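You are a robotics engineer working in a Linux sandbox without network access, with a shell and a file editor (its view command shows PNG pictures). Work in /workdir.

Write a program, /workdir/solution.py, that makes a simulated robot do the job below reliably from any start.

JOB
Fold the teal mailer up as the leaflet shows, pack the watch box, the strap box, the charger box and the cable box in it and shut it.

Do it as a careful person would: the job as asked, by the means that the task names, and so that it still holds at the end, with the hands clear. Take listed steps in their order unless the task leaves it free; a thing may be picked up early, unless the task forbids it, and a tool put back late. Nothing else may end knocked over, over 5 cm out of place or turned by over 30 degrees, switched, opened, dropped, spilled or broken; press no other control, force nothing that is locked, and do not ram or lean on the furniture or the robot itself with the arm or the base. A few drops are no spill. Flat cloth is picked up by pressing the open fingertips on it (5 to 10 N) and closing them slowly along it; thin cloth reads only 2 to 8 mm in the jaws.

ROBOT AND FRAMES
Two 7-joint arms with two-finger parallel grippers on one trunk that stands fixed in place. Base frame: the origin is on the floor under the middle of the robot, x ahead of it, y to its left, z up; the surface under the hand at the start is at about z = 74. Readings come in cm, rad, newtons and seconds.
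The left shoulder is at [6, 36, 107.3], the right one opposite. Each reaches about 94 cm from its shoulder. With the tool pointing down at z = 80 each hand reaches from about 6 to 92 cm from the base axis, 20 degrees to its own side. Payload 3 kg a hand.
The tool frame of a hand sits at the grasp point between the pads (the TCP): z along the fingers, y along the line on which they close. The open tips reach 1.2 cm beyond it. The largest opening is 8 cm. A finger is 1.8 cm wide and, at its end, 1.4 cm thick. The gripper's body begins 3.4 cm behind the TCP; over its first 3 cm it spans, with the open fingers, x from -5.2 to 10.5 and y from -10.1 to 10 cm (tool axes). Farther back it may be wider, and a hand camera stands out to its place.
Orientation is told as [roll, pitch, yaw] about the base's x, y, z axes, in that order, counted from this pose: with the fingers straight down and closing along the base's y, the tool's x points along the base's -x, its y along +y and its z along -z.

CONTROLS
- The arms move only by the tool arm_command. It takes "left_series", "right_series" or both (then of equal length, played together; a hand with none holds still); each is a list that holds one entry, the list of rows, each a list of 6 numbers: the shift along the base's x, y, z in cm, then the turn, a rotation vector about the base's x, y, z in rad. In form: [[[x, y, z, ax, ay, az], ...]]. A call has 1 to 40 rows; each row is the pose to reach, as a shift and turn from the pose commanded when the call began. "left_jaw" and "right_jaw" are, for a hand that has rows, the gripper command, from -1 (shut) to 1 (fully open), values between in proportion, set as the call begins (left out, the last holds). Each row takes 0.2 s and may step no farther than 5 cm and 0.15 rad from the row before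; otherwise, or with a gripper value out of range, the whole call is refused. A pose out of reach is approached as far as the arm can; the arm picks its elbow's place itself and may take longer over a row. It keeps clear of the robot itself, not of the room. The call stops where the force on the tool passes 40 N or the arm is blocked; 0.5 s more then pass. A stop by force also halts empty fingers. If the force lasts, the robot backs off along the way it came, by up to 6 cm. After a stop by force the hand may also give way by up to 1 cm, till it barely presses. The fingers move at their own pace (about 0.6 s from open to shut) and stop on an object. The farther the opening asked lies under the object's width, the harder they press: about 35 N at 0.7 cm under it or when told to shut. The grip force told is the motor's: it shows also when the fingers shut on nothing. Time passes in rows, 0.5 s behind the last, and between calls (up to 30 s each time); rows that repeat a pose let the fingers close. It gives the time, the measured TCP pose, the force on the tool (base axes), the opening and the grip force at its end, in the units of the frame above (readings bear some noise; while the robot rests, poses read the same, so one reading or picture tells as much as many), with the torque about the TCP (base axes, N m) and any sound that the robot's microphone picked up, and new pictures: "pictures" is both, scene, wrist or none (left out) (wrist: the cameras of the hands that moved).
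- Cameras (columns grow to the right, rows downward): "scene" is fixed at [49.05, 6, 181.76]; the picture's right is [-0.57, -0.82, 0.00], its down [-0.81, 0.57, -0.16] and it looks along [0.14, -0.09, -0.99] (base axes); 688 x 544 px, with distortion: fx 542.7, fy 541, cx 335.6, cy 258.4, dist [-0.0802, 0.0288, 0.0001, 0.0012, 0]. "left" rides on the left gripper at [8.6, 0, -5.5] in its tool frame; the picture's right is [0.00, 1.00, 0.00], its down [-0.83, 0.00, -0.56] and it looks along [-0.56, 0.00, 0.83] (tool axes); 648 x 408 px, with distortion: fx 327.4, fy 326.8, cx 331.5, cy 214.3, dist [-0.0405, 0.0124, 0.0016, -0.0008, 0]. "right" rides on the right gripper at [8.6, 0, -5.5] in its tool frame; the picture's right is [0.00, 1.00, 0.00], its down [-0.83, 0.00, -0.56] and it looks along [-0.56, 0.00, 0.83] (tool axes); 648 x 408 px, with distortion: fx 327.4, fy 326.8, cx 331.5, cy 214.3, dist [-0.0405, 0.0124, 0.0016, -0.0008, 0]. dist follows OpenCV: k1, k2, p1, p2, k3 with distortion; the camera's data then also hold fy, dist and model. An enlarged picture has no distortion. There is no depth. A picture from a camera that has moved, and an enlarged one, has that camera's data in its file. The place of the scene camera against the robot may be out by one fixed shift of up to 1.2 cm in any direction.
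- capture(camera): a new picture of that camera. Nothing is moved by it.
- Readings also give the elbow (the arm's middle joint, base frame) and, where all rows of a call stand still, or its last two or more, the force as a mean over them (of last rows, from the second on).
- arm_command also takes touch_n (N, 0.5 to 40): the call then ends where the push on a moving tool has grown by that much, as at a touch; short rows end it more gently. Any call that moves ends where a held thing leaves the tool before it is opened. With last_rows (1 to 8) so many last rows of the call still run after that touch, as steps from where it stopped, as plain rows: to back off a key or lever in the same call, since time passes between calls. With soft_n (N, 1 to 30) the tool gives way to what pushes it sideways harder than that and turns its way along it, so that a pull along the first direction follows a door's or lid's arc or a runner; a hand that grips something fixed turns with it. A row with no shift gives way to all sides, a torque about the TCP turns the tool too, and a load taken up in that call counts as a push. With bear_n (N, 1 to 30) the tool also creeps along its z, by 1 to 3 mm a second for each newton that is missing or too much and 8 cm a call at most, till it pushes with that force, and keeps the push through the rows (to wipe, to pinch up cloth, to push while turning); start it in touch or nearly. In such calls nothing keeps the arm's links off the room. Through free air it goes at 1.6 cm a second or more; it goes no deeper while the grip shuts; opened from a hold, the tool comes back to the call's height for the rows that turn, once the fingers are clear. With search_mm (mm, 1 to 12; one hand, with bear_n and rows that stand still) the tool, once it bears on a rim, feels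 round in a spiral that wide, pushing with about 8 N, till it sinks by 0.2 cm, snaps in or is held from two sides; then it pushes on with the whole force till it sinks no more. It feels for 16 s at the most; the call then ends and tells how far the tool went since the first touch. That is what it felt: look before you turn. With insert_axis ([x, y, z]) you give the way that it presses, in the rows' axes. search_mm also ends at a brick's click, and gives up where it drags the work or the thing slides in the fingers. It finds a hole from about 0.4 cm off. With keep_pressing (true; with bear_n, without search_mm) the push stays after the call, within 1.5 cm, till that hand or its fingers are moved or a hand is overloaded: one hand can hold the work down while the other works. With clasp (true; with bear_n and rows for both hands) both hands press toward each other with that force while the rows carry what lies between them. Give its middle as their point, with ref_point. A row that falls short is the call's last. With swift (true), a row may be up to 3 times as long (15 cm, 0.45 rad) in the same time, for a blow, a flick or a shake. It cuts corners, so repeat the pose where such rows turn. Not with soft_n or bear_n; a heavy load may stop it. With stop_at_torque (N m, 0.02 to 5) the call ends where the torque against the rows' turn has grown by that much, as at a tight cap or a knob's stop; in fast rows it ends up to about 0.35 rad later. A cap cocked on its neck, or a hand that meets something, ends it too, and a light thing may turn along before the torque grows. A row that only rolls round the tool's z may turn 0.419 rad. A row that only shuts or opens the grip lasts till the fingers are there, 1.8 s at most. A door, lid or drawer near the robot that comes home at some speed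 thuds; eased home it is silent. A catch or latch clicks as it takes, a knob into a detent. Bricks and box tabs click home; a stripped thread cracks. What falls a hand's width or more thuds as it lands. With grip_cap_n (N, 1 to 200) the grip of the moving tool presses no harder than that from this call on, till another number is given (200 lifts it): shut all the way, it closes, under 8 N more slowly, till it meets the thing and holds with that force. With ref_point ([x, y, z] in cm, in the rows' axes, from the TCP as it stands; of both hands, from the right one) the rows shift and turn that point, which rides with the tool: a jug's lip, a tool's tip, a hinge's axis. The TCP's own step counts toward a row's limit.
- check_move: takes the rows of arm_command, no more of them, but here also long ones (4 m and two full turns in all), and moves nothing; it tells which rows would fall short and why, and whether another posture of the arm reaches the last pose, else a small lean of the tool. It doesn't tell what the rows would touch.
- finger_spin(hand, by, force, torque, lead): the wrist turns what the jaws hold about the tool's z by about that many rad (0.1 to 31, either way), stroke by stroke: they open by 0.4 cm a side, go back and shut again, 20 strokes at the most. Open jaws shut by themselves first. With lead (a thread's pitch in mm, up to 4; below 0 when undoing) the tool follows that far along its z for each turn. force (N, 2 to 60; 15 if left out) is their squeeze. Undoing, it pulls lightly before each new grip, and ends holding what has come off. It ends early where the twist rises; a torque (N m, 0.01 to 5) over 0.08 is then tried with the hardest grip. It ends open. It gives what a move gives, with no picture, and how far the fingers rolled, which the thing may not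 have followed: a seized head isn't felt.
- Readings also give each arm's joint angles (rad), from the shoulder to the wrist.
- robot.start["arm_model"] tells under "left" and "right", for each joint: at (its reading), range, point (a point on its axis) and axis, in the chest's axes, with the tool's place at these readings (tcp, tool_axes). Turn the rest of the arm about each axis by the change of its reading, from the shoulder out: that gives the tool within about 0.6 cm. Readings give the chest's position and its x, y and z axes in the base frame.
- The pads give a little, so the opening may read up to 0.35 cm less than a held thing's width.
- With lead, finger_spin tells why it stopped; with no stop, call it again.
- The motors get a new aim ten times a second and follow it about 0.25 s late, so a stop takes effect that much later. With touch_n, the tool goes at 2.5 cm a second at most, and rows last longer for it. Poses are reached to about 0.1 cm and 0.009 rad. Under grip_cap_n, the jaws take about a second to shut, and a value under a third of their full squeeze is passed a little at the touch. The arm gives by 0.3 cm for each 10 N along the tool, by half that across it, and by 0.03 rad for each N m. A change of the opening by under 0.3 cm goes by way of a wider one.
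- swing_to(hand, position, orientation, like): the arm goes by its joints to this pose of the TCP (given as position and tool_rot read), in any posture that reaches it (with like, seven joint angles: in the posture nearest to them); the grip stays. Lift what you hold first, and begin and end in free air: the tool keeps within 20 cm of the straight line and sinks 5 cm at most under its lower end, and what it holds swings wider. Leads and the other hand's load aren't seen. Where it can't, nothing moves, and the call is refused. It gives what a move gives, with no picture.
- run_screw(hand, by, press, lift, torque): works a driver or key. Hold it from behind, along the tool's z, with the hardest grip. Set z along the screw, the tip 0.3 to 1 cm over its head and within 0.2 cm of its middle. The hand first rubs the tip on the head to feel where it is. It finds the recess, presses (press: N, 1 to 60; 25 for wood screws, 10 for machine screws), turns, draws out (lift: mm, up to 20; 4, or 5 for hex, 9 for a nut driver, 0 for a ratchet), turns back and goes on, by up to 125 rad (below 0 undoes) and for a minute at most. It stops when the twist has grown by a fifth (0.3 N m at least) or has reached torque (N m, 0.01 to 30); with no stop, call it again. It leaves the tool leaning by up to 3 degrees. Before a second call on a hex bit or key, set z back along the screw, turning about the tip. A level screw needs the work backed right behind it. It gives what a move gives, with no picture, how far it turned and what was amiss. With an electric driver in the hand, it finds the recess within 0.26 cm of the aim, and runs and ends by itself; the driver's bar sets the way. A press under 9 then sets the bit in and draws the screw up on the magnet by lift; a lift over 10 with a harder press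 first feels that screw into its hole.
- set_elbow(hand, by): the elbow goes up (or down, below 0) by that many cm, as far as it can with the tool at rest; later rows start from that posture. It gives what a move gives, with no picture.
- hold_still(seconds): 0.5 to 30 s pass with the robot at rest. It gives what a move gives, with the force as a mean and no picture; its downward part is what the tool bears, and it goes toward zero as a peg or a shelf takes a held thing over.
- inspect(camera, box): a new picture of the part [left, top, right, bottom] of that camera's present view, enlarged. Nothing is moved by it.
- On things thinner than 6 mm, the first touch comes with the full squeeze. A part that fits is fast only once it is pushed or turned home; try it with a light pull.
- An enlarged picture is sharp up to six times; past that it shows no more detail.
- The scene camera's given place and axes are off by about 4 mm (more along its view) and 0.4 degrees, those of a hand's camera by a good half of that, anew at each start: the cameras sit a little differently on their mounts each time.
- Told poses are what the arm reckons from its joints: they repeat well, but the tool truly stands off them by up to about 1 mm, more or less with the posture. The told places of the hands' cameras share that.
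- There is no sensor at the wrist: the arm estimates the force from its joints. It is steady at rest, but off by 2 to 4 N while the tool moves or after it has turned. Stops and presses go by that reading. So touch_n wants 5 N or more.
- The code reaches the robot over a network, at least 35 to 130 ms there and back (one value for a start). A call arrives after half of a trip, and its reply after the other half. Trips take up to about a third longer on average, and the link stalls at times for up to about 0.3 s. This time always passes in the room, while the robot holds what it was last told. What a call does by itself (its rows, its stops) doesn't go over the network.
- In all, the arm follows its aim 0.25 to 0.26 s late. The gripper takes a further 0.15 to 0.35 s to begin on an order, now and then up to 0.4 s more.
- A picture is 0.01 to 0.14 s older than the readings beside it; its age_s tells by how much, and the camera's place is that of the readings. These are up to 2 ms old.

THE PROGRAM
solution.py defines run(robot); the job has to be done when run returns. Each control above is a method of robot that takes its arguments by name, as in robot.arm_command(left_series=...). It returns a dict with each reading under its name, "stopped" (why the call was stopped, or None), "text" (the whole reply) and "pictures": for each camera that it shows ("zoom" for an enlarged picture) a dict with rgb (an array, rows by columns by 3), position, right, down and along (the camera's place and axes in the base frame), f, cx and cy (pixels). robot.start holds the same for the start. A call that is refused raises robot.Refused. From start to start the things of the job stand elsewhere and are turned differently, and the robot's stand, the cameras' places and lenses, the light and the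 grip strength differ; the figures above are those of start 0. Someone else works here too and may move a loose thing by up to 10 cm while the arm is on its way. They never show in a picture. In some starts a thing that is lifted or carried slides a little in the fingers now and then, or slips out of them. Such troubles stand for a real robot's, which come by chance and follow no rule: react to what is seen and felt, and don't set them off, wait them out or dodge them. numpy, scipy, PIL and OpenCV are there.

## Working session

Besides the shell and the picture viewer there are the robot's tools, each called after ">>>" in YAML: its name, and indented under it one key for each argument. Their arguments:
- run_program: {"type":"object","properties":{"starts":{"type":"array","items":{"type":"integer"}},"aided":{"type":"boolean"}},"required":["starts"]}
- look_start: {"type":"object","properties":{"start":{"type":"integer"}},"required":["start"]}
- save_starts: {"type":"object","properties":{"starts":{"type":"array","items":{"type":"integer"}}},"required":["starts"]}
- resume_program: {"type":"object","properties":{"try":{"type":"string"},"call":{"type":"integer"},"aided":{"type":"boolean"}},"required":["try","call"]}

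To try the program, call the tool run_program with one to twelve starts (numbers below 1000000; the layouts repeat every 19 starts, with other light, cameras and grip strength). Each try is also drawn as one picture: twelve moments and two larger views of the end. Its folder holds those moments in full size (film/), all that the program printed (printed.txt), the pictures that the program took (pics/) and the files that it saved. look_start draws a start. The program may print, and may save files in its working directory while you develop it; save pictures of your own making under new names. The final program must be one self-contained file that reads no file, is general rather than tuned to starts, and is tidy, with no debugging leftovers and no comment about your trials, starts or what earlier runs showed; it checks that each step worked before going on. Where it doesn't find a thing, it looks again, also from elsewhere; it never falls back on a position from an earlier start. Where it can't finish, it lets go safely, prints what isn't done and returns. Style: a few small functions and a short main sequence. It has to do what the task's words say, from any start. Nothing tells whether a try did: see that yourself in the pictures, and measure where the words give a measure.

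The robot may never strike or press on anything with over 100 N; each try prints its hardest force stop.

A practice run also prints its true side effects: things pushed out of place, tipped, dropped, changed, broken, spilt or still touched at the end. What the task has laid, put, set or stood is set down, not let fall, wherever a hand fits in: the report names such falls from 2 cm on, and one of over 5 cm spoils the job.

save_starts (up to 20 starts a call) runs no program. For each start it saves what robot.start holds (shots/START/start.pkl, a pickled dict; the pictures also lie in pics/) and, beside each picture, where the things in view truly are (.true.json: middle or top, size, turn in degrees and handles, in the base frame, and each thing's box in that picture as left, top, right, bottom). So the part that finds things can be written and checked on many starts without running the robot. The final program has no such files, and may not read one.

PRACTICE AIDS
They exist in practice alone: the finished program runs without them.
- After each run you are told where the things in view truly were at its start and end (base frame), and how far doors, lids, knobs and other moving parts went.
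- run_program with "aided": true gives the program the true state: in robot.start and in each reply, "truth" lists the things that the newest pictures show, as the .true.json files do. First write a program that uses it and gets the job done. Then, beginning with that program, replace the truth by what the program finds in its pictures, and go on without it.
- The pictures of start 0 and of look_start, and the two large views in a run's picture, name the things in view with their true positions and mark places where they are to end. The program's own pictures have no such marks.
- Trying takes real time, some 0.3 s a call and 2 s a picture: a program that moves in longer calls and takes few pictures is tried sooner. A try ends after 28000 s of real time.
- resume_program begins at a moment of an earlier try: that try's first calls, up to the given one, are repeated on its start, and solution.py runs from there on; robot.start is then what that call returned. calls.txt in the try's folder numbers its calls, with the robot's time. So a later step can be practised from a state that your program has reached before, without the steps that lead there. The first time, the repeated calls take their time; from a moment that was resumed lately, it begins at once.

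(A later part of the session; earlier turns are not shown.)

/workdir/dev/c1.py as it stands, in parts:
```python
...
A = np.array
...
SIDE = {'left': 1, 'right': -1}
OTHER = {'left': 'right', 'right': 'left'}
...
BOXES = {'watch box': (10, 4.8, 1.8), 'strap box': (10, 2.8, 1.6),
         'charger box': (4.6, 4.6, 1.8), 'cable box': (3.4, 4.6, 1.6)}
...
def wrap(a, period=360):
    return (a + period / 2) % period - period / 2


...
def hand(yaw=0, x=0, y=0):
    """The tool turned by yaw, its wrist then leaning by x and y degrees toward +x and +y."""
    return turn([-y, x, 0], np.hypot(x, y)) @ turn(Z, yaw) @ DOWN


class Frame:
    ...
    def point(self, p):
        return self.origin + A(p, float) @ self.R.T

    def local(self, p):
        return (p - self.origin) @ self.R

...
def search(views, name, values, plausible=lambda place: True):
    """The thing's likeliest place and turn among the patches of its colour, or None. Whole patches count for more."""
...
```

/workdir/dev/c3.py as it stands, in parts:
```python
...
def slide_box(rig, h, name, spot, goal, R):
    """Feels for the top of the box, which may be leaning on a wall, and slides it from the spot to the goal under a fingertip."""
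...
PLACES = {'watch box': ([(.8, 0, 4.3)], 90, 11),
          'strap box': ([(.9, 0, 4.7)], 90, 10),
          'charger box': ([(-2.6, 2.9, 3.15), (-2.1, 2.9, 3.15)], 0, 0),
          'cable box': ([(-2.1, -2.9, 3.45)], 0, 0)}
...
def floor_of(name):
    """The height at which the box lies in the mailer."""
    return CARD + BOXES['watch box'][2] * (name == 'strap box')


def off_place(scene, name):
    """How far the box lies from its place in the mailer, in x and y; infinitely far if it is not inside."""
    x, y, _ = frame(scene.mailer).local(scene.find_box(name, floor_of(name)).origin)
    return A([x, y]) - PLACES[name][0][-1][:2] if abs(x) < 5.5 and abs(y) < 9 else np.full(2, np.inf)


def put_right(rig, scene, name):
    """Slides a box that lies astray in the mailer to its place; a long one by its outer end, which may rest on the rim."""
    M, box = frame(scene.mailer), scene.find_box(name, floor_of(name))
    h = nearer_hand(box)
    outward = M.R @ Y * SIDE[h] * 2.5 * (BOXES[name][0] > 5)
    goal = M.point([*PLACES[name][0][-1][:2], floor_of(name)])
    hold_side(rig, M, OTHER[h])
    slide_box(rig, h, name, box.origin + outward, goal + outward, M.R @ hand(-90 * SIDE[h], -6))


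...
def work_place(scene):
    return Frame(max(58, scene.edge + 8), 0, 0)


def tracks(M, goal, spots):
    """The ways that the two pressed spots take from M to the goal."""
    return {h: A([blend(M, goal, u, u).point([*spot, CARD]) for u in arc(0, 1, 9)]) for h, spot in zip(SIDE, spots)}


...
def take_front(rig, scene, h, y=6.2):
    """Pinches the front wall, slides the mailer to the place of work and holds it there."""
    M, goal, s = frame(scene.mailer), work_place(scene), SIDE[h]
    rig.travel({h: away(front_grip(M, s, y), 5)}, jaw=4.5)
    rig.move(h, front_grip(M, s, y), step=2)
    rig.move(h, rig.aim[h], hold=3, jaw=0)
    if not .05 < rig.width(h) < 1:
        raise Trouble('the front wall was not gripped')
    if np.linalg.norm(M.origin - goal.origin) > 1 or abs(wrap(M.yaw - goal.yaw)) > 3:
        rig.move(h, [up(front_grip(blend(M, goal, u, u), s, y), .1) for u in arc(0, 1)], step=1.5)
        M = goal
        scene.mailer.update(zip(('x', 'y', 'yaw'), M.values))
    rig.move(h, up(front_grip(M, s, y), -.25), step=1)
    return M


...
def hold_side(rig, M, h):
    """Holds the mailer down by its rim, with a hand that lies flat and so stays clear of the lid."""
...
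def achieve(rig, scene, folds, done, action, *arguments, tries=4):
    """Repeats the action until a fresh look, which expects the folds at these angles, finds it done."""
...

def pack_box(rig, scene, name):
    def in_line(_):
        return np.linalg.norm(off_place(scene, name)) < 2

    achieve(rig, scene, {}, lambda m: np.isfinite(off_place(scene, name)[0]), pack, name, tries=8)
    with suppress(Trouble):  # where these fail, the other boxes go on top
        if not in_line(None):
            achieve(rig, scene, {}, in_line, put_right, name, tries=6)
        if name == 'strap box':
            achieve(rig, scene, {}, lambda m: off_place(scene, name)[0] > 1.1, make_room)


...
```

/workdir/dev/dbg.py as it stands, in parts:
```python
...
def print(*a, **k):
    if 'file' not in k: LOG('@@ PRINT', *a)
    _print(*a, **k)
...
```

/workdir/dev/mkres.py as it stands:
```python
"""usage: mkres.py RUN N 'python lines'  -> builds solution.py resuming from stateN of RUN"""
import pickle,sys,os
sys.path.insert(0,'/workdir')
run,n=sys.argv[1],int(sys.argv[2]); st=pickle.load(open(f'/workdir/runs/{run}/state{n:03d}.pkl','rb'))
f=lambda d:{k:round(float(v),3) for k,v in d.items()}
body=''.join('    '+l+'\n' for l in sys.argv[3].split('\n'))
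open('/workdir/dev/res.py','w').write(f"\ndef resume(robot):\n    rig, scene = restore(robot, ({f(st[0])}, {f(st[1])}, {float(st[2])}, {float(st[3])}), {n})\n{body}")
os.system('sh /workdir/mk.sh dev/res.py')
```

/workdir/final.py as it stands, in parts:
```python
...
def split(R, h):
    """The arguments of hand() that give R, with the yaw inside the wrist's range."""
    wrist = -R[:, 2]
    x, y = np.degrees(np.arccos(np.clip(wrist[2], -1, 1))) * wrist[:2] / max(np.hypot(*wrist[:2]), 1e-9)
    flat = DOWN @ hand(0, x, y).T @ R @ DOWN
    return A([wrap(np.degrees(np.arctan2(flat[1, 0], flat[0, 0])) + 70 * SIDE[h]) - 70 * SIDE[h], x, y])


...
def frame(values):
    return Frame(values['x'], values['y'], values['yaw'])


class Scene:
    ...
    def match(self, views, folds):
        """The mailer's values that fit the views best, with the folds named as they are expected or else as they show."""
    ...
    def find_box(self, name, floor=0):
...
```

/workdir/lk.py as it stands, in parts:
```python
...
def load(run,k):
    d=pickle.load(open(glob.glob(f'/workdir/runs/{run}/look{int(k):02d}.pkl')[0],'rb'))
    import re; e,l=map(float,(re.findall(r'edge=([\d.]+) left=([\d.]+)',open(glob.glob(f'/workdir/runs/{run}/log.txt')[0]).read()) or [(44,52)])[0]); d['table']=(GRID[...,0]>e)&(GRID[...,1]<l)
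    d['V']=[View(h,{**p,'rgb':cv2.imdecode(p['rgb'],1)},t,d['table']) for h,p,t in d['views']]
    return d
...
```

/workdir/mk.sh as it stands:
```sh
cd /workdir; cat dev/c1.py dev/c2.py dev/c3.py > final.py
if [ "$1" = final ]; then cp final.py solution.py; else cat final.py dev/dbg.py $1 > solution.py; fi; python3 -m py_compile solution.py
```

>>> resume_program:
  try: "065_start216"
  call: 280
  aided: true

```text
start 216: the program crashed; ended at 1137 s after 206 calls; force stops 0; side effects: none; picture: runs/074_start216/film.png
truly, at the start (base frame, cm): teal mailer middle [60.5, -2.0, 74.1], turned -90.0 degrees; watch box middle [71.3, 37.6, 74.9], turned -13.0 degrees; teal mailer inside top [60.9, -2.0, 74.3], turned -90.0 degrees; strap box middle [61.7, 29.5, 74.8], turned -75.0 degrees; charger box middle [54.2, -35.3, 74.9], turned 171.0 degrees; cable box middle [61.4, -28.6, 74.8], turned 145.0 degrees; teal mailer right inner wall middle [60.5, -20.6, 74.1], turned to 0.0 degrees (shut 90.0, open 0.0); teal mailer right wall top middle [60.5, -17.5, 74.1], turned to 0.0 degrees (shut 90.0, open 0.0); teal mailer left inner wall middle [60.5, 16.7, 74.1], turned to 0.0 degrees (shut 90.0, open 0.0); teal mailer left wall top middle [60.5, 13.5, 74.1], turned to 0.0 degrees (shut 90.0, open 0.0); teal mailer right front ear middle [52.1, -13.5, 74.1], turned to -0.0 degrees (shut 90.0, open 0.0); teal mailer right outer wall middle [60.5, -14.2, 74.1], turned to -0.0 degrees (shut 90.0, open 0.0); teal mailer left front ear middle [52.1, 9.5, 74.1], turned to -0.0 degrees (shut 90.0, open 0.0); teal mailer left outer wall middle [60.5, 10.3, 74.1], turned to -0.0 degrees (shut 90.0, open 0.0); teal mailer right back ear middle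 [68.9, -13.5, 74.1], turned to 0.0 degrees (shut 90.0, open 0.0); teal mailer left back ear middle [68.9, 9.5, 74.1], turned to 0.0 degrees (shut 90.0, open 0.0)
truly, at the end (base frame, cm): teal mailer middle [64.1, 4.4, 74.1], turned -78.0 degrees; watch box middle [66.5, 5.6, 75.2], turned -73.0 degrees; teal mailer inside top [64.5, 4.5, 74.3], turned -78.0 degrees; strap box middle [62.9, 11.1, 75.7], turned -159.0 degrees; charger box middle [61.0, 6.1, 75.2], turned -151.0 degrees; cable box middle [63.0, 1.2, 75.1], turned 101.0 degrees; teal mailer tuck flap middle [79.8, 7.8, 87.5], turned to 58.5 degrees (shut 90.0, open 0.0); teal mailer right lid wing middle [75.7, -1.5, 84.4], turned to 91.1 degrees (shut 90.0, open 0.0); teal mailer lid middle [74.8, 6.7, 82.4], turned to -58.4 degrees (shut 90.0, open 0.0); teal mailer left lid wing middle [72.3, 14.3, 84.3], turned to 98.0 degrees (shut 90.0, open 0.0); teal mailer left wall top middle [62.2, 13.3, 80.0], turned to 86.9 degrees (shut 90.0, open 0.0); teal mailer back wall middle [69.8, 5.7, 77.1], turned to 85.5 degrees (shut 90.0, open 0.0); teal mailer right wall top middle [65.9, -4.4, 80.0], turned to 89.0 degrees (shut 90.0, open 0.0); teal mailer right back ear middle [69.2, -3.7, 77.1], turned to 89.4 degrees (shut 90.0, open 0.0); teal mailer left outer wall middle [62.1, 13.6, 77.1], turned to 89.5 degrees (shut 90.0, open 0.0); teal mailer left inner wall middle [62.3, 12.9, 77.1], turned to 92.4 degrees (shut 90.0, open 0.0)
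truly, parts that move: teal mailer right inner wall turns from 90 (shut) to 0 (open) degrees: 0 at the start, 0 to 90.4 on the way, 90.3 at the end; teal mailer right wall top turns from 90 (shut) to 0 (open) degrees: 0 at the start, 0 to 89.1 on the way, 89 at the end; teal mailer left inner wall turns from 90 (shut) to 0 (open) degrees: 0 at the start, 0 to 92.4 on the way, 92.4 at the end; teal mailer left wall top turns from 90 (shut) to 0 (open) degrees: 0 at the start, 0 to 90.4 on the way, 86.9 at the end; teal mailer right front ear turns from 90 (shut) to 0 (open) degrees: -0 at the start, -0 to -0 on the way, -0 at the end; teal mailer right outer wall turns from 90 (shut) to 0 (open) degrees: -0 at the start, -0 to 90.4 on the way, 89.5 at the end; teal mailer left front ear turns from 90 (shut) to 0 (open) degrees: -0 at the start, -0 to -0 on the way, -0 at the end; teal mailer left outer wall turns from 90 (shut) to 0 (open) degrees: -0 at the start, -0 to 90.4 on the way, 89.5 at the end
pack: test drop
pack: test drop
put_right: a move was stopped (stopped in row 10 (right hand): the force on the tool changed by as much as was asked; the commanded pose now lies on the row's line, as far along as the tool got)
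put_right: a move was stopped (stopped in row 6 (right hand): the force on the tool changed by as much as was asked; the commanded pose now lies on the row's line, as far along as the tool got)
shut_lid: a place was out of reach
shut_lid: a place was out of reach
shut_lid: a place was out of reach
shut_lid: a place was out of reach
Traceback (most recent call last):
  File "solution.py", line 1271, in run
    try: (resume if 'resume' in globals() else _run)(Spy(robot))
         ~~~~~~~~~~~~~~~~~~~~~~~~~~~~~~~~~~~~~~~~~~~^^^^^^^^^^^^
  File "solution.py", line 1296, in resume
    achieve(rig, scene, {'lid': 90, 'flap': 90, 'back': 90, 'front': 90}, lambda m: m['lid'] > 82, shut_lid)
    ~~~~~~~^^^^^^^^^^^^^^^^^^^^^^^^^^^^^^^^^^^^^^^^^^^^^^^^^^^^^^^^^^^^^^^^^^^^^^^^^^^^^^^^^^^^^^^^^^^^^^^^^
  File "solution.py", line 1140, in achieve
    raise Trouble(f'{" ".join([action.__name__, *arguments])} did not work')
<run_path>.Trouble: shut_lid did not work
```

```bash
cd /workdir; grep -E 'DROP|slide_box|PRINT|SHORT|@@ box.*(watch|strap|charger)|teal=' runs/074_start216/log.txt | sed 's/STOP:stopped in/STOP/; s/the force on the tool//; s/changed by as much as was asked; the/touch/' | cut -c1-260 | uniq | head -70
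```

```text
start teal=(58.7,0.1,z0.1,0) watch=(71.3,37.6,z0.9,-13) strap=(61.7,29.5,z0.8,-75) charger=(54.2,-35.3,z0.9,171) cable=(62.6,-31.5,z0.8,-180) 
@@ box watch box (71.5,37.7,167.0) err=(0.19,0.09,0.0)
@@ box2 watch box (71.4,37.9,163.3) err=(0.10,0.31,-3.7)
@@ DROP watch box 5
@@ PRINT pack: test drop
@@ box watch box (58.4,5.7,72.8) err=(1.54,1.00,-18.2)
#299 slide_box:583 t=731 L p=[0.97,8.08,9.28] F=[0,0,2] || 
#300 slide_box:585 t=732 L p=[0.93,8.05,9.17] F=[0,0,1] STOP row 3 (left hand):  touch c || 
#301 slide_box:586 t=733 L p=[0.98,8.04,9.14] F=[0,0,6] || watch=(56.8,4.4,z4.0,-89,tilt37) 
#302 slide_box:587 t=737 L p=[2.29,2.5,3.37] F=[-2,4,6] || watch=(56.9,3.3,z1.2,-90) lid=-77 LlidW=172 
@@ box watch box (56.9,3.5,88.5) err=(0.02,0.21,-1.5)
#312 slide_box:583 t=766 L p=[-0.57,5.8,9.11] F=[1,0,-1] || 
#313 slide_box:585 t=770 L p=[-0.55,5.79,3.55] F=[-1,-3,2] STOP row 17 (left hand):  touch  || LlidW=88 
#314 slide_box:586 t=771 L p=[-0.5,5.82,3.54] F=[-2,-2,8] || 
#315 slide_box:587 t=773 L p=[2.29,2.43,3.55] F=[-2,5,9] || watch=(60.3,0.1,z1.2,-74) lid=-66 
@@ box watch box (60.5,0.1,108.6) err=(0.19,-0.02,2.6)
@@ box strap box (62.0,29.7,104.2) err=(0.26,0.21,-0.8)
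@@ box6 strap box (61.9,29.5,104.7) err=(0.18,0.03,-0.3)
@@ box strap box (60.3,0.1,91.7) err=(0.18,-0.02,1.7)
#337 make_room:708 t=827 R p=[-2.12,-0.21,8.96] F=[0,0,-2] || teal=(60.0,0.1,z0.1,-3) watch=(62.3,0.1,z1.2,-83) strap=(62.2,0.1,z2.9,-100) 
@@ box strap box (62.7,0.1,81.4) err=(0.46,-0.02,1.4)
@@ box charger box (54.2,-35.4,80.2) err=(0.02,-0.11,-0.8)
@@ box9 charger box (54.1,-35.4,80.3) err=(-0.07,-0.11,-0.7)
@@ DROP charger box -5.9
@@ PRINT pack: test drop
@@ box charger box (58.1,-5.4,-3.3) err=(0.65,0.27,-0.3)
#358 slide_box:583 t=873 R p=[-0.41,-5.54,9.12] F=[1,4,-2] || 
#359 slide_box:585 t=877 R p=[-0.35,-5.58,4.82] F=[-2,0,1] STOP row 14 (right hand):  touch || 
#360 slide_box:586 t=878 R p=[-0.34,-5.56,4.8] F=[-3,0,6] || 
#361 slide_box:587 t=882 R p=[-3.13,-0.5,3.73] F=[-2,0,2] STOP row 10 (right hand):  touch || teal=(62.7,2.7,z0.1,14) watch=(64.7,3.5,z1.2,-68) strap=(63.7,6.6,z3.0,-107,tilt1) charger=(61.7,-3.7,z1.2,-167) Ltop=90 LlidW=108 
@@ PRINT put_right: a move was stopped (stopped in row 10 (right hand):  touch commanded pose now lies on the row's line, as far along as the tool got)
@@ box charger box (62.2,-3.4,13.8) err=(0.62,0.32,0.8)
#371 slide_box:583 t=911 R p=[-0.55,-5.75,9.21] F=[1,1,-1] || 
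#372 slide_box:585 t=915 R p=[-0.57,-5.69,3.46] F=[0,0,0] STOP row 17 (right hand):  touch || 
#373 slide_box:586 t=915 R p=[-0.57,-5.7,3.45] F=[-1,0,6] || 
#374 slide_box:587 t=918 R p=[-1.53,-2.41,3.47] F=[-1,0,1] STOP row 6 (right hand):  touch  || teal=(63.3,3.4,z0.1,18) watch=(65.2,4.3,z1.2,-64) strap=(63.4,7.3,z2.9,-110) charger=(61.0,0.3,z1.2,-164) 
@@ PRINT put_right: a move was stopped (stopped in row 6 (right hand):  touch commanded pose now lies on the row's line, as far along as the tool got)
@@ box charger box (62.5,0.5,7.9) err=(1.45,0.18,-8.1)
#384 slide_box:583 t=946 L p=[-0.48,-2.49,9.15] F=[1,0,1] || 
#385 slide_box:585 t=950 L p=[-0.51,-2.55,3.57] F=[-2,-1,2] STOP row 17 (left hand):  touch  || 
#386 slide_box:586 t=950 L p=[-0.46,-2.55,3.56] F=[-3,0,7] || 
#387 slide_box:587 t=953 L p=[-1.66,1.75,3.58] F=[4,-4,6] || teal=(64.0,4.4,z0.1,12) watch=(66.1,5.2,z1.2,-69) strap=(63.4,9.8,z2.9,-148,tilt5) charger=(61.2,4.5,z1.2,-155) Ltop=87 
@@ box charger box (62.4,5.0,24.6) err=(1.23,0.49,-0.4)
#397 slide_box:583 t=980 L p=[-0.13,0.84,9.11] F=[1,1,-1] || 
#398 slide_box:585 t=984 L p=[-0.21,0.85,3.56] F=[1,-2,-1] STOP row 17 (left hand):  touch  || 
#399 slide_box:586 t=985 L p=[-0.13,0.84,3.57] F=[1,-1,4] || 
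#400 slide_box:587 t=987 L p=[-0.28,2.74,3.58] F=[3,-3,6] || watch=(66.5,5.5,z1.2,-73) charger=(61.0,6.0,z1.2,-151) 
@@ box charger box (62.0,6.3,15.1) err=(1.00,0.26,-13.9)
#426 tuck_flap:1101 t=1045 R p=[15.26,-2.63,23.94] F=[0,3,-3] w=4.4 SHORT('3.4', '0.122') right hand out of reach, approached as far as the arm can: row 21 (row 21: the arm is stretched; short by 3.4 cm and 0.122 rad)[[32.41, 33.79, 126.4], [34.29, -20.29, 111
@@ PRINT shut_lid: a place was out of reach
#428 side_views:469 t=1050 L p=[0.34,14.23,28.2] F=[1,-2,3] w=7.94 R p=[15.05,-2.75,25.96] F=[0,4,-4] w=7.99 SHORT('1.1', '0.0') right hand out of reach, approached as far as the arm can: row 2 (row 2: the arm is stretched; short by 1.1 cm and 0.0 rad)[[19.7, 
#429 side_views:469 t=1051 L p=[0.33,14.22,29.47] F=[1,0,4] w=7.94 R p=[14.85,-2.76,27.84] F=[1,3,-3] w=7.99 SHORT('1.0', '0.0') right hand out of reach, approached as far as the arm can: row 2 (row 2: the arm is stretched; short by 1.0 cm and 0.0 rad)[[19.0, 
#440 tuck_flap:1101 t=1080 R p=[15.19,-2.51,24.0] F=[0,2,-1] w=4.4 SHORT('3.2', '0.105') right hand out of reach, approached as far as the arm can: row 21 (row 21: the arm is stretched; short by 3.2 cm and 0.105 rad)[[32.3, 32.82, 126.38], [34.1, -19.8, 111.2]
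@@ PRINT shut_lid: a place was out of reach
#442 side_views:469 t=1084 L p=[0.19,14.4,28.23] F=[3,-2,4] w=7.94 R p=[15.05,-2.62,25.97] F=[0,4,-2] w=7.99 SHORT('1.0', '0.0') right hand out of reach, approached as far as the arm can: row 2 (row 2: the arm is stretched; short by 1.0 cm and 0.0 rad)[[19.7, 
#443 side_views:469 t=1085 L p=[0.16,14.4,29.53] F=[1,-1,5] w=7.94 R p=[14.92,-2.62,26.89] F=[0,3,-2] w=7.99 SHORT('2.0', '0.0') right hand out of reach, approached as far as the arm can: row 2 (row 2: the arm is stretched; short by 2.0 cm and 0.0 rad)[[18.99,
#444 side_views:469 t=1086 L p=[0.15,14.29,30.02] F=[1,-1,5] w=7.94 R p=[14.76,-2.66,27.86] F=[0,3,-3] w=7.99 SHORT('2.0', '0.0') right hand out of reach, approached as far as the arm can: row 2 (row 2: the arm is stretched; short by 2.0 cm and 0.0 rad)[[18.7,
#447 survey:462 t=1087 L p=[0.16,14.35,32.07] F=[1,-2,6] w=7.94 R p=[14.56,-2.71,28.83] F=[1,3,-2] w=7.99 SHORT('2.0', '0.0') right hand out of reach, approached as far as the arm can: row 2 (row 2: the arm is stretched; short by 2.0 cm and 0.0 rad)[[17.61, 35
#448 survey:462 t=1088 L p=[0.15,14.38,33.46] F=[0,-1,5] w=7.94 R p=[14.41,-2.8,29.79] F=[1,3,-3] w=7.99 SHORT('2.0', '0.0') right hand out of reach, approached as far as the arm can: row 2 (row 2: the arm is stretched; short by 2.0 cm and 0.0 rad)[[16.89, 35.
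#449 survey:462 t=1089 L p=[0.17,14.4,34.28] F=[0,-1,5] w=7.94 R p=[14.31,-2.85,30.72] F=[-1,3,-2] w=7.99 SHORT('2.0', '0.0') right hand out of reach, approached as far as the arm can: row 2 (row 2: the arm is stretched; short by 2.0 cm and 0.0 rad)[[16.5, 35.
#457 tuck_flap:1101 t=1104 R p=[15.38,-2.33,24.44] F=[-1,3,-2] w=4.4 SHORT('0.8', '0.017') right hand out of reach, approached as far as the arm can: row 4 (row 4: the arm is stretched; short by 0.8 cm and 0.017 rad)[[32.4, 32.99, 126.3], [34.0, -19.69, 111.1]
@@ PRINT shut_lid: a place was out of reach
#459 side_views:469 t=1108 L p=[0.44,14.38,28.41] F=[-1,-2,2] w=7.94 R p=[15.3,-2.35,25.49] F=[-1,5,-2] w=7.99 SHORT('2.0', '0.0') right hand out of reach, approached as far as the arm can: row 2 (row 2: the arm is stretched; short by 2.0 cm and 0.0 rad)[[19.8
#460 side_views:469 t=1109 L p=[0.42,14.34,29.4] F=[-2,-1,3] w=7.94 R p=[14.99,-2.47,26.43] F=[1,4,-3] w=7.99 SHORT('2.0', '0.0') right hand out of reach, approached as far as the arm can: row 2 (row 2: the arm is stretched; short by 2.0 cm and 0.0 rad)[[19.3,
#461 side_views:469 t=1110 L p=[0.42,14.36,29.93] F=[-1,-2,3] w=7.94 R p=[14.78,-2.48,28.23] F=[0,4,-2] w=7.99 SHORT('1.0', '0.0') right hand out of reach, approached as far as the arm can: row 2 (row 2: the arm is stretched; short by 1.0 cm and 0.0 rad)[[19.0
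#464 survey:462 t=1111 L p=[0.46,14.34,32.16] F=[0,-2,4] w=7.94 R p=[14.62,-2.56,29.13] F=[0,3,-2] w=7.99 SHORT('2.0', '0.0') right hand out of reach, approached as far as the arm can: row 2 (row 2: the arm is stretched; short by 2.0 cm and 0.0 rad)[[17.81, 35
#465 survey:462 t=1112 L p=[0.42,14.35,33.58] F=[0,-2,3] w=7.94 R p=[14.49,-2.64,30.19] F=[0,3,-1] w=7.99 SHORT('2.0', '0.0') right hand out of reach, approached as far as the arm can: row 2 (row 2: the arm is stretched; short by 2.0 cm and 0.0 rad)[[17.0, 35.
#466 survey:462 t=1113 L p=[0.45,14.34,34.44] F=[1,-1,2] w=7.94 R p=[14.34,-2.68,31.12] F=[0,4,-3] w=7.99 SHORT('2.0', '0.0') right hand out of reach, approached as far as the arm can: row 2 (row 2: the arm is stretched; short by 2.0 cm and 0.0 rad)[[16.6, 35.
#474 tuck_flap:1101 t=1128 R p=[15.39,-2.12,23.97] F=[-1,4,-1] w=4.4 SHORT('3.6', '0.07') right hand out of reach, approached as far as the arm can: row 5 (row 5: the arm is stretched; short by 3.6 cm and 0.07 rad)[[32.39, 33.44, 126.41], [34.01, -19.6, 111.41
@@ PRINT shut_lid: a place was out of reach
```

```bash
cd /workdir && python3 - <<'EOF'
def sub(f,a,b,n=1):
    s=open(f).read(); assert s.count(a)==n,(f,a,s.count(a)); open(f,'w').write(s.replace(a,b))
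f='dev/c3.py'
sub(f,'''    """How far the box lies from its place in the mailer, in x and y; infinitely far if it is not inside."""
    x, y, _ = frame(scene.mailer).local(scene.find_box(name, floor_of(name)).origin)
    return A([x, y]) - PLACES[name][0][-1][:2] if abs(x) < 5.5 and abs(y) < 9 else np.full(2, np.inf)
''','''    """How far the box lies behind its place in the mailer and too near a side wall; infinitely far if it is not inside."""
    x, y, _ = frame(scene.mailer).local(scene.find_box(name, floor_of(name)).origin)
    place = np.abs(PLACES[name][0][-1][1])
    return A([x - PLACES[name][0][-1][0], y - np.clip(y, -place, place), 0]) if abs(x) < 5.5 and abs(y) < 9 else np.full(3, np.inf)
''')
sub(f,'''    outward = M.R @ Y * SIDE[h] * 2.5 * (BOXES[name][0] > 5)
    goal = M.point([*PLACES[name][0][-1][:2], floor_of(name)])
    hold_side(rig, M, OTHER[h])
    slide_box(rig, h, name, box.origin + outward, goal + outward, M.R @ hand(-90 * SIDE[h], -6))
''','''    spot = box.origin + M.R @ [-.8, 2.5 * SIDE[h] * (BOXES[name][0] > 5), floor_of(name)]
    goal = spot - M.R @ off_place(scene, name)
    hold_side(rig, M, OTHER[h])
    slide_box(rig, h, name, spot, goal, M.R @ hand(-90 * SIDE[h], -max(6, PLACES[name][2])))
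''')
sub(f,'''def tracks(M, goal, spots):''','''def astray(scene, slack):
    """Whether the mailer lies off the place of work."""
    M, goal = frame(scene.mailer), work_place(scene)
    return np.linalg.norm(M.origin - goal.origin) > slack or abs(wrap(M.yaw - goal.yaw)) > 3 * slack


def tracks(M, goal, spots):''')
sub(f,'''    if np.linalg.norm(M.origin - goal.origin) > 1 or abs(wrap(M.yaw - goal.yaw)) > 3:
''','''    if astray(scene, 1):
''')
sub(f,'''def pack_box(rig, scene, name):
    def in_line(_):
        return np.linalg.norm(off_place(scene, name)) < 2

    achieve(rig, scene, {}, lambda m: np.isfinite(off_place(scene, name)[0]), pack, name, tries=8)
    with suppress(Trouble):  # where these fail, the other boxes go on top
        if not in_line(None):
            achieve(rig, scene, {}, in_line, put_right, name, tries=6)
        if name == 'strap box':
            achieve(rig, scene, {}, lambda m: off_place(scene, name)[0] > 1.1, make_room)
''','''def amend(rig, scene, fine, action, *arguments):
    """Takes the action only if things are not fine as they are. The job may go on even where it fails."""
    with suppress(Trouble):
        if not fine(scene.mailer):
            achieve(rig, scene, {}, fine, action, *arguments)


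def pack_box(rig, scene, name):
    achieve(rig, scene, {}, lambda m: np.isfinite(off_place(scene, name)[0]), pack, name, tries=8)
    amend(rig, scene, lambda m: np.linalg.norm(off_place(scene, name)) < 2, put_right, name)
    if name == 'strap box':
        amend(rig, scene, lambda m: off_place(scene, name)[0] > 1.5, make_room)
    amend(rig, scene, lambda m: not astray(scene, 2.5), take_front, 'left')
''')
EOF
grep -h -A14 'make_room' runs/06[1-5]*/log.txt 2>/dev/null | grep '@@ box strap' | cut -c1-80 | head -0
python3 - <<'EOF'
# strap offset (estimate, mailer frame) before / after make_room in the aided runs
import glob,re,numpy as np
for f in sorted(glob.glob('/workdir/runs/06[1-5]*/log.txt')):
    L=open(f).read().split('\n'); M=None; out=[]
    for l in L:
        m=re.match(r'@@ look\d+ #\d+ \(([-\d.]+),([-\d.]+),([-\d.]+)\)',l)
        if m: M=list(map(float,m.groups()))
        m=re.match(r'@@ box strap box \(([-\d.]+),([-\d.]+),',l)
        if m and M and abs(float(m[2])-M[1])<6 and abs(float(m[1])-M[0])<6: out.append(round(float(m[1])-M[0]-.9,1))
    if out: print(f.split('/')[-2],out,M)
EOF
```

```text
061_start196 [0.3, 2.2] [58.7, -0.0, 1.1]
061_start200 [0.1, 2.4] [59.0, 0.1, 0.5]
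061_start201 [0.2, 2.0] [59.0, -0.1, -1.0]
061_start202 [0.1, 2.0] [58.0, -0.2, 1.6]
061_start203 [0.1, 1.5] [58.8, -0.3, -1.7]
061_start205 [0.2, 2.3] [58.3, 0.1, 0.4]
061_start206 [-0.0, 2.1] [58.6, 0.2, 1.5]
061_start207 [0.2, 2.1] [58.5, 0.0, 0.0]
061_start208 [0.2, 2.6] [57.9, 0.1, 1.0]
065_start209 [0.2, 1.5] [59.0, -0.5, -1.9]
065_start210 [0.3, 2.0] [58.6, 0.0, 0.2]
065_start211 [0.4, 2.2] [58.5, 0.0, -0.2]
065_start212 [0.2, 2.2] [59.1, 0.0, 2.0]
065_start213 [0.2, 2.3] [58.9, -0.1, -0.6]
065_start214 [0.2, 1.7] [58.6, -0.1, 2.1]
065_start216 [0.4, 2.5] [59.2, 0.1, -0.4]
065_start217 [0.1, 2.3] [58.5, -0.1, 0.2]
065_start218 [0.1, 1.9] [58.8, -0.3, -1.1]
065_start219 [0.1, 2.2] [58.7, 0.0, 1.9]
065_start222 [0.1, 2.1] [58.0, 0.1, 0.6]
065_start223 [0.1, 2.3] [57.7, 0.0, 0.1]
```

```bash
cd /workdir && sed -i 's/off_place(scene, name)\[0\] > 1.5, make_room/off_place(scene, name)[0] > 1.1, make_room/' dev/c3.py
python3 dev/mkres.py 065_start216 280 "DROPS = {'watch box': [5], 'cable box': [-5.9]}
$(grep -v shut_lid dev/drops.txt)
wp = work_place; globals()['work_place'] = lambda s: Frame(64, 4, 12); attempt(rig, take_front, rig, scene, 'left'); globals()['work_place'] = wp
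scene.find_mailer()
amend(rig, scene, lambda m: not astray(scene, 2.5), take_front, 'left')
with suppress(Trouble): achieve(rig, scene, {'lid': 90, 'flap': 90, 'back': 90, 'front': 90}, lambda m: m['lid'] > 82, shut_lid, tries=2)"
```

```text
(no output)
```

>>> resume_program:
  try: "065_start216"
  call: 280
  aided: true

```text
start 216: the program ran to its end; ended at 1111 s after 177 calls; force stops 0; side effects: po cable was dropped, not set down; cable box was let fall 6 cm into its place; picture: runs/075_start216/film.png
truly, at the start (base frame, cm): teal mailer middle [60.5, -2.0, 74.1], turned -90.0 degrees; watch box middle [71.3, 37.6, 74.9], turned -13.0 degrees; teal mailer inside top [60.9, -2.0, 74.3], turned -90.0 degrees; strap box middle [61.7, 29.5, 74.8], turned -75.0 degrees; charger box middle [54.2, -35.3, 74.9], turned 171.0 degrees; cable box middle [61.4, -28.6, 74.8], turned 145.0 degrees; teal mailer right inner wall middle [60.5, -20.6, 74.1], turned to 0.0 degrees (shut 90.0, open 0.0); teal mailer right wall top middle [60.5, -17.5, 74.1], turned to 0.0 degrees (shut 90.0, open 0.0); teal mailer left inner wall middle [60.5, 16.7, 74.1], turned to 0.0 degrees (shut 90.0, open 0.0); teal mailer left wall top middle [60.5, 13.5, 74.1], turned to 0.0 degrees (shut 90.0, open 0.0); teal mailer right front ear middle [52.1, -13.5, 74.1], turned to -0.0 degrees (shut 90.0, open 0.0); teal mailer right outer wall middle [60.5, -14.2, 74.1], turned to -0.0 degrees (shut 90.0, open 0.0); teal mailer left front ear middle [52.1, 9.5, 74.1], turned to -0.0 degrees (shut 90.0, open 0.0); teal mailer left outer wall middle [60.5, 10.3, 74.1], turned to -0.0 degrees (shut 90.0, open 0.0); teal mailer right back ear middle [68.9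, -13.5, 74.1], turned to 0.0 degrees (shut 90.0, open 0.0); teal mailer left back ear middle [68.9, 9.5, 74.1], turned to 0.0 degrees (shut 90.0, open 0.0)
truly, at the end (base frame, cm): teal mailer middle [57.9, 0.0, 74.1], turned -90.0 degrees; watch box middle [60.7, 1.2, 75.2], turned -90.0 degrees; teal mailer inside top [58.3, 0.0, 74.3], turned -90.0 degrees; strap box middle [62.0, 0.0, 76.9], turned -90.0 degrees; charger box middle [56.0, 2.9, 75.2], turned -180.0 degrees; cable box middle [55.5, -3.1, 75.1], turned 90.0 degrees
truly, parts that move: teal mailer right inner wall turns from 90 (shut) to 0 (open) degrees: 0 at the start, 0 to 90.3 on the way, 90.3 at the end; teal mailer right wall top turns from 90 (shut) to 0 (open) degrees: 0 at the start, 0 to 89.1 on the way, 89 at the end; teal mailer left inner wall turns from 90 (shut) to 0 (open) degrees: 0 at the start, 0 to 91.5 on the way, 91.4 at the end; teal mailer left wall top turns from 90 (shut) to 0 (open) degrees: 0 at the start, 0 to 87.9 on the way, 87.9 at the end; teal mailer right front ear turns from 90 (shut) to 0 (open) degrees: -0 at the start, -0 to -0 on the way, -0 at the end; teal mailer right outer wall turns from 90 (shut) to 0 (open) degrees: -0 at the start, -0 to 90.4 on the way, 89.5 at the end; teal mailer left front ear turns from 90 (shut) to 0 (open) degrees: -0 at the start, -0 to -0 on the way, -0 at the end; teal mailer left outer wall turns from 90 (shut) to 0 (open) degrees: -0 at the start, -0 to 90.4 on the way, 89.5 at the end
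pack: test drop
put_right: a move was stopped (stopped in row 2 (left hand): the force on the tool changed by as much as was asked; the commanded pose now lies on the row's line, as far along as the tool got)
make_room: a move was stopped (stopped in row 8 (right hand): the force on the tool changed by as much as was asked; the commanded pose now lies on the row's line, as far along as the tool got)
pack: test drop
```

```bash
cd /workdir; grep -E 'DROP|slide_box:(58[7-9]|59)|PRINT|SHORT|teal=|END|lid=8' runs/075_start216/log.txt | sed 's/STOP:stopped in/STOP/; s/the force on the tool//; s/changed by as much as was asked; the/touch/' | cut -c1-240 | uniq | head -40
```

```text
start teal=(58.7,0.1,z0.1,0) watch=(71.3,37.6,z0.9,-13) strap=(61.7,29.5,z0.8,-75) charger=(54.2,-35.3,z0.9,171) cable=(62.6,-31.5,z0.8,-180) 
@@ DROP watch box 5
@@ PRINT pack: test drop
#302 slide_box:587 t=737 L p=[1.29,2.7,3.77] F=[-3,7,12] || watch=(56.9,3.3,z1.2,-90) lid=-60 
#315 slide_box:587 t=772 L p=[1.14,2.67,3.76] F=[-8,7,14] || watch=(58.5,1.5,z1.2,-91) 
#328 slide_box:587 t=806 L p=[0.29,3.84,3.65] F=[-1,-1,-1] STOP row 2 (left hand):  touch c || watch=(58.7,1.2,z1.2,-91) 
@@ PRINT put_right: a move was stopped (stopped in row 2 (left hand):  touch commanded pose now lies on the row's line, as far along as the tool got)
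@@ PRINT make_room: a move was stopped (stopped in row 8 (right hand):  touch commanded pose now lies on the row's line, as far along as the tool got)
#356 make_room:709 t=875 R p=[-1.45,0.03,9.01] F=[0,2,1] || teal=(59.5,0.0,z0.1,-1) watch=(62.3,1.1,z1.2,-90) strap=(63.6,-0.1,z2.9,-90) 
@@ DROP cable box -5.9
@@ PRINT pack: test drop
#395 slide_box:587 t=958 R p=[-1.26,-2.93,3.26] F=[2,-4,5] || cable=(57.2,-3.1,z1.1,179) 
#405 take_front:898 t=982 L p=[-5.63,6.21,4.48] F=[0,0,-1] w=0.27 e=27,-37 || teal=(63.9,4.0,z0.2,12) watch=(66.4,5.7,z1.2,-78) strap=(67.9,4.8,z2.9,-78) charger=(61.4,6.4,z1.2,-168) cable=(62.2,0.4,z1.1,-168) 
#415 take_front:898 t=1002 L p=[-5.51,6.08,4.52] F=[0,0,0] w=0.27 e=28,-37 || teal=(57.8,0.0,z0.2,0) watch=(60.6,1.1,z1.3,-90) strap=(61.9,-0.1,z3.0,-90) charger=(55.9,2.9,z1.3,-180) cable=(55.4,-3.2,z1.2,-180) 
@@ END real 688s {'teal': [57.9, 0.0, 74.1, 0.0, 0.0], 'watch': [60.7, 1.2, 75.2, -90.0, 0.0], 'strap': [62.0, 0.0, 76.9, -90.0, 0.0], 'charger': [56.0, 2.9, 75.2, -180.0, 0.0], 'cable': [55.5, -3.1, 75.1, 180.0, 0.0], 'LlidW': 90, 'Ltop': 
```

View /workdir/runs/075_start216/film.png

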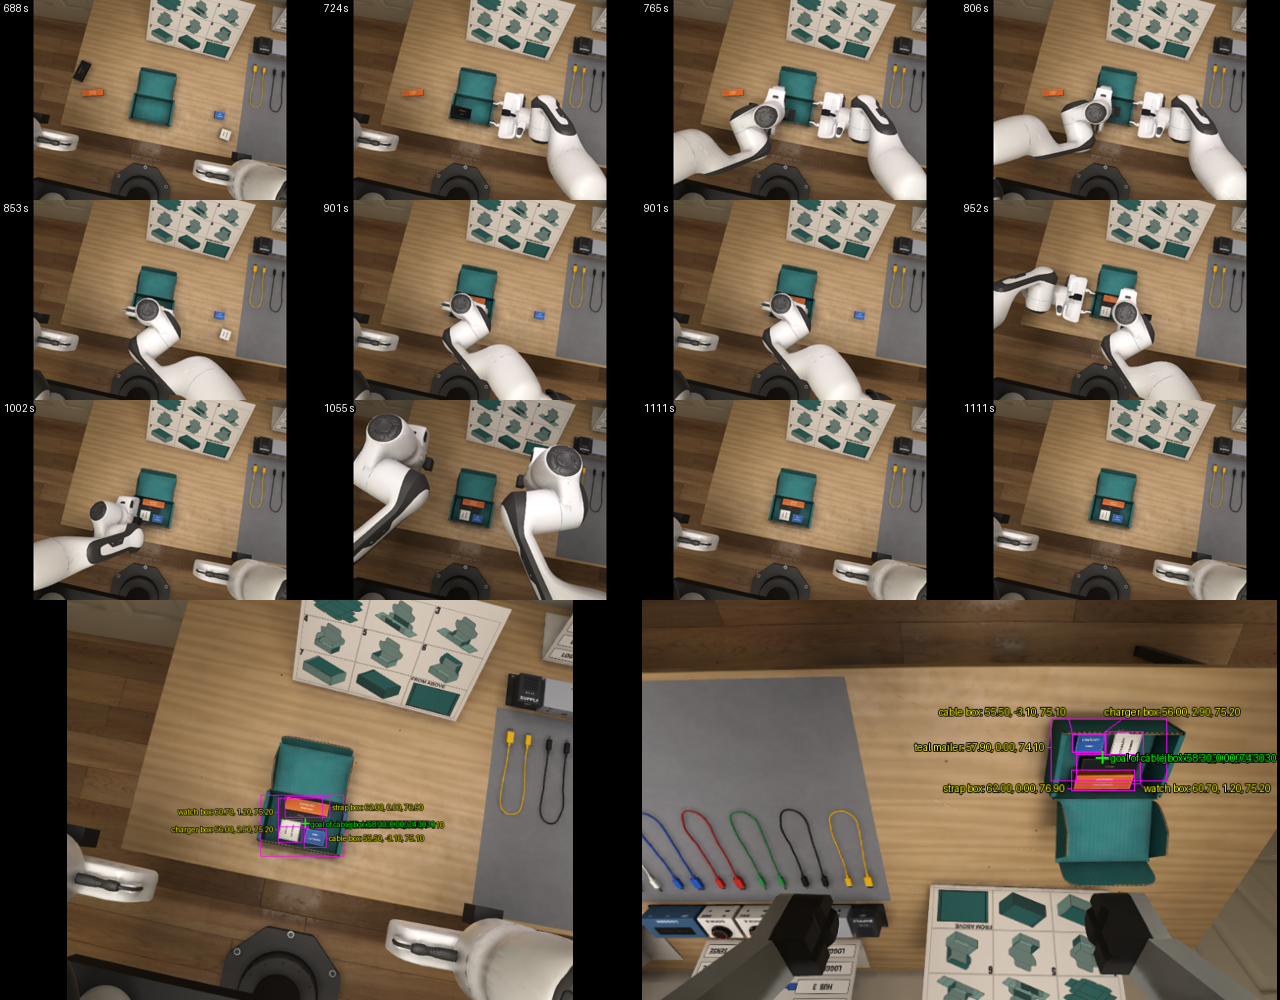

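```bash
cd /workdir && awk '/^#415 /{p=1} p' runs/075_start216/log.txt | cut -c1-220 | head -50; tail -5 solution.py | cut -c1-200
```

```text
#415 take_front:898 t=1002 L p=[-5.51,6.08,4.52] F=[0,0,0] w=0.27 e=28,-37 || teal=(57.8,0.0,z0.2,0) watch=(60.6,1.1,z1.3,-90) strap=(61.9,-0.1,z3.0,-90) charger=(55.9,2.9,z1.3,-180) cable=(55.4,-3.2,z1.2,-180) 
#416 take_front:901 t=1003 L p=[-5.56,6.13,4.43] F=[-1,0,5] w=0.27 e=28,-37 || 
#417 let_go:417 t=1004 L p=[-5.56,6.12,4.42] F=[0,0,2] w=2.97 || 
#418 let_go:421 t=1007 || 
#419 survey:462 t=1012 || 
@@ look17 #421 (58.1,-0.0,-0.2) err=(0.22,-0.04,-0.2)  miss=0.10 0.3s
#422 hold_side:1079 t=1018 L p=[0.27,13.94,10.25] F=[3,-3,1] w=5.99 || 
#423 hold_side:1080 t=1020 L p=[0.28,9.95,8.45] F=[3,-2,2] w=5.99 || 
#424 bear_down:806 t=1021 L p=[0.3,9.94,7.55] F=[4,-2,2] w=5.99 || 
#425 bear_down:807 t=1023 L p=[0.33,9.91,7.34] F=[3,-2,17] w=6.02 || 
#426 tuck_flap:1108 t=1028 R p=[20.3,-0.1,18.27] F=[0,-1,-1] w=4.4 || 
#427 tuck_flap:1109 t=1032 R p=[-0.75,-0.04,11.71] F=[1,-1,-1] w=4.4 || 
#428 tuck_flap:1110 t=1033 R p=[-2.8,-0.03,8.66] F=[0,-2,0] w=4.4 || 
#429 shut_lid:1124 t=1036 R p=[-5.02,-0.05,6.52] F=[0,-2,-1] w=4.4 || 
#430 shut_lid:1125 t=1041 || 
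#431 shut_lid:1126 t=1044 R p=[-5.12,-0.05,14.51] F=[0,-1,-2] w=4.4 || 
#432 let_go:421 t=1046 || 
#433 let_go:421 t=1048 || 
#434 side_views:469 t=1055 || 
#435 side_views:470 t=0 || RbE=90 
#437 survey:462 t=1060 || 
@@ look18 #439 (58.1,0.0,-0.3) err=(0.16,0.05,-0.3) lid=-51 flap=57 back=84 front=93 miss=0.06 1.9s
#440 hold_side:1079 t=1068 L p=[0.22,14.03,10.3] F=[2,-5,2] w=5.99 || 
#441 hold_side:1080 t=1070 L p=[0.2,10.0,8.52] F=[3,-2,1] w=5.99 || 
#442 bear_down:806 t=1071 L p=[0.21,9.98,7.53] F=[2,-2,1] w=5.99 || 
#443 bear_down:807 t=1072 L p=[0.27,9.92,7.32] F=[0,-2,16] w=6.02 || 
#444 tuck_flap:1108 t=1078 R p=[20.27,-0.01,18.32] F=[0,-1,-1] w=4.4 || 
#445 tuck_flap:1109 t=1082 R p=[-0.85,0.04,11.74] F=[0,-1,-2] w=4.4 || 
#446 tuck_flap:1110 t=1084 R p=[-2.76,0.07,8.57] F=[0,0,-1] w=4.4 || 
#447 shut_lid:1124 t=1086 R p=[-5.16,0.07,6.44] F=[-1,-2,-1] w=4.4 || 
#448 shut_lid:1125 t=1092 || 
#449 shut_lid:1126 t=1094 R p=[-5.24,0.07,14.46] F=[-1,-1,-2] w=4.4 || 
#450 let_go:421 t=1096 || 
#451 let_go:421 t=1099 || 
#452 side_views:469 t=1106 || 
#455 survey:462 t=1111 || 
@@ look19 #457 (58.1,0.0,-0.3) err=(0.17,0.02,-0.3) lid=-51 flap=55 back=83 front=94 miss=0.06 1.9s
@@ END real 688s {'teal': [57.9, 0.0, 74.1, 0.0, 0.0], 'watch': [60.7, 1.2, 75.2, -90.0, 0.0], 'strap': [62.0, 0.0, 76.9, -90.0, 0.0], 'charger': [56.0, 2.9, 75.2, -180.0, 0.0], 'cable': [55.5, -3.1, 75.1, 180.0, 0.0], '
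        except Trouble as t: print('FAILED', t)
    wp = work_place; globals()['work_place'] = lambda s: Frame(64, 4, 12); attempt(rig, take_front, rig, scene, 'left'); globals()['work_place'] = wp
    scene.find_mailer()
    amend(rig, scene, lambda m: not astray(scene, 2.5), take_front, 'left')
    with suppress(Trouble): achieve(rig, scene, {'lid': 90, 'flap': 90, 'back': 90, 'front': 90}, lambda m: m['lid'] > 82, shut_lid, tries=2)
```

```bash
cd /workdir && grep -oE '^#[0-9]+ [a-z_]+|[ |](lid|tuck|b|LlidW|RlidW)=-?[0-9]+' runs/075_start216/log.txt | tr '\n' ' ' | sed 's/#/\n#/g' | grep '=' ; tail -1 runs/075_start216/log.txt | cut -c230-700; echo; for r in runs/065_start2*; do echo $r $(awk '/open_lid/{p=1} /tuck_flap/{exit} p' $r/log.txt | grep -v '@@' | grep -oE '[ |](lid|tuck)=-?[0-9]+' | tail -5) '|' $(grep -oE '@@ look.*lid=-[45][0-9] flap=[0-9]+' $r/log.txt | grep -oE 'lid=.*' | head -1); done
```

```text
#283 look_closely  LlidW=96  tuck=59  lid=-56  b=86 
#291 let_go  RlidW=94 
#302 slide_box  lid=-60 
#313 slide_box  LlidW=90 
#393 slide_box  RlidW=93 
#437 survey  lid=-51 
#455 survey  lid=-51 
0, 'Ltop': 88, 'Lout': 90, 'Lin': 91, 'tuck': 59, 'lid': -58, 'b': 86, 'f': 90, 'Rtop': 89, 'Rin': 90, 'Rout': 90, 'RlidW': 93, 'LbE': 90, 'RbE': 90}

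runs/065_start209 tuck=108 lid=70 tuck=102 tuck=87 lid=92 | lid=-51 flap=65
runs/065_start210 tuck=103 lid=73 tuck=100 tuck=85 lid=94 | lid=-51 flap=62
runs/065_start211 lid=70 tuck=104 lid=67 tuck=88 lid=91 | lid=-53 flap=65
runs/065_start212 tuck=105 lid=72 tuck=100 tuck=85 lid=94 | lid=-50 flap=61
runs/065_start213 lid=69 tuck=104 lid=67 tuck=88 lid=91 | lid=-51 flap=63
runs/065_start214 tuck=115 lid=66 tuck=104 tuck=88 lid=91 | lid=-51 flap=63
runs/065_start216 tuck=39 lid=87 tuck=34 tuck=48 lid=51 | lid=-51 flap=62
runs/065_start217 tuck=107 lid=72 tuck=101 tuck=86 lid=93 | lid=-52 flap=63
runs/065_start218 lid=70 tuck=103 lid=68 tuck=87 lid=92 | lid=-51 flap=61
runs/065_start219 lid=71 tuck=104 lid=67 tuck=88 lid=91 | lid=-52 flap=65
runs/065_start222 lid=71 tuck=104 lid=68 tuck=88 lid=91 | lid=-52 flap=65
runs/065_start223 lid=52 lid=71 tuck=100 tuck=85 lid=94 | lid=-51 flap=59
```

```bash
cd /workdir && python3 - <<'EOF'
import glob,re,pickle,numpy as np
s,c=lambda a:np.sin(np.radians(a)),lambda a:np.cos(np.radians(a))
for d in sorted(glob.glob('/workdir/runs/06[1-6]*')+glob.glob('/workdir/runs/07[15]*')):
    try: L=open(d+'/log.txt').read().split('\n')
    except: continue
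    k=None; p=None
    for l in L:
        m=re.match(r'@@ look(\d+)',l)
        if m: k=int(m[1])
        if 'tuck_flap' in l or ('shut_lid' in l and ' R p=' in l):
            p=re.search(r'R p=\[([-\d.]+),([-\d.]+),([-\d.]+)',l); break
    if not p or not k: continue
    t=pickle.load(open(f'{d}/look{k:02d}.pkl','rb'))['truth']
    if 'lid' not in t: continue
    a=t['lid']+t['b']-90; f=a+t['tuck']
    top=.14+5.8*s(t['b'])+10.9*c(a)+5.23*c(f); x=5.65+5.8*c(t['b'])-10.9*s(a)-5.23*s(f)
    print(d[-13:],t['lid'],t['b'],t['tuck'],'top',round(x,2),round(top,2),'tip',round(float(p[1])-3.2,2),round(float(p[3])-2.05,2))
EOF
```

```text
/061_start196 -54.2 84.9 59.4 top 15.53 16.71 tip 17.03 16.14
/061_start201 -54.8 85.0 59.4 top 15.61 16.63 tip 17.04 16.13
/061_start202 -55.7 86.3 59.6 top 15.39 16.71 tip 16.9 16.1
/061_start203 -54.4 85.0 59.1 top 15.56 16.7 tip 16.95 16.08
/061_start205 -54.9 85.7 59.3 top 15.44 16.73 tip 17.01 16.23
/061_start206 -54.7 85.4 59.3 top 15.49 16.72 tip 16.9 16.1
/061_start207 -54.3 85.3 59.1 top 15.46 16.76 tip 17.13 16.13
/061_start208 -56.8 87.4 59.1 top 15.32 16.71 tip 16.81 16.06
/065_start209 -55.0 86.0 59.2 top 15.38 16.77 tip 16.93 16.1
/065_start210 -53.8 84.5 59.3 top 15.58 16.71 tip 16.84 16.06
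/065_start211 -55.1 85.6 59.5 top 15.49 16.69 tip 17.16 16.11
/065_start212 -54.3 84.9 59.0 top 15.58 16.7 tip 16.96 16.1
/065_start213 -55.5 86.2 59.3 top 15.41 16.72 tip 17.07 16.12
/065_start214 -54.1 84.9 59.1 top 15.54 16.73 tip 17.03 16.14
/065_start216 -55.7 86.0 59.1 top 15.52 16.65 tip 17.19 16.11
/065_start217 -54.3 85.2 59.3 top 15.47 16.75 tip 17.0 16.17
/065_start218 -53.9 85.1 58.9 top 15.46 16.8 tip 17.04 16.16
/065_start219 -54.9 85.2 59.4 top 15.57 16.65 tip 16.97 16.12
/065_start222 -54.2 85.2 59.0 top 15.48 16.76 tip 16.86 16.12
/065_start223 -54.8 85.5 59.3 top 15.48 16.72 tip 16.77 16.12
/066_start216 41.7 84.1 62.6 top -5.3 13.99 tip -3.61 16.62
/071_start313 -54.3 85.6 59.3 top 15.35 16.82 tip 16.82 16.33
/075_start216 -58.2 85.8 58.6 top 16.08 16.19 tip 17.1 16.22
```

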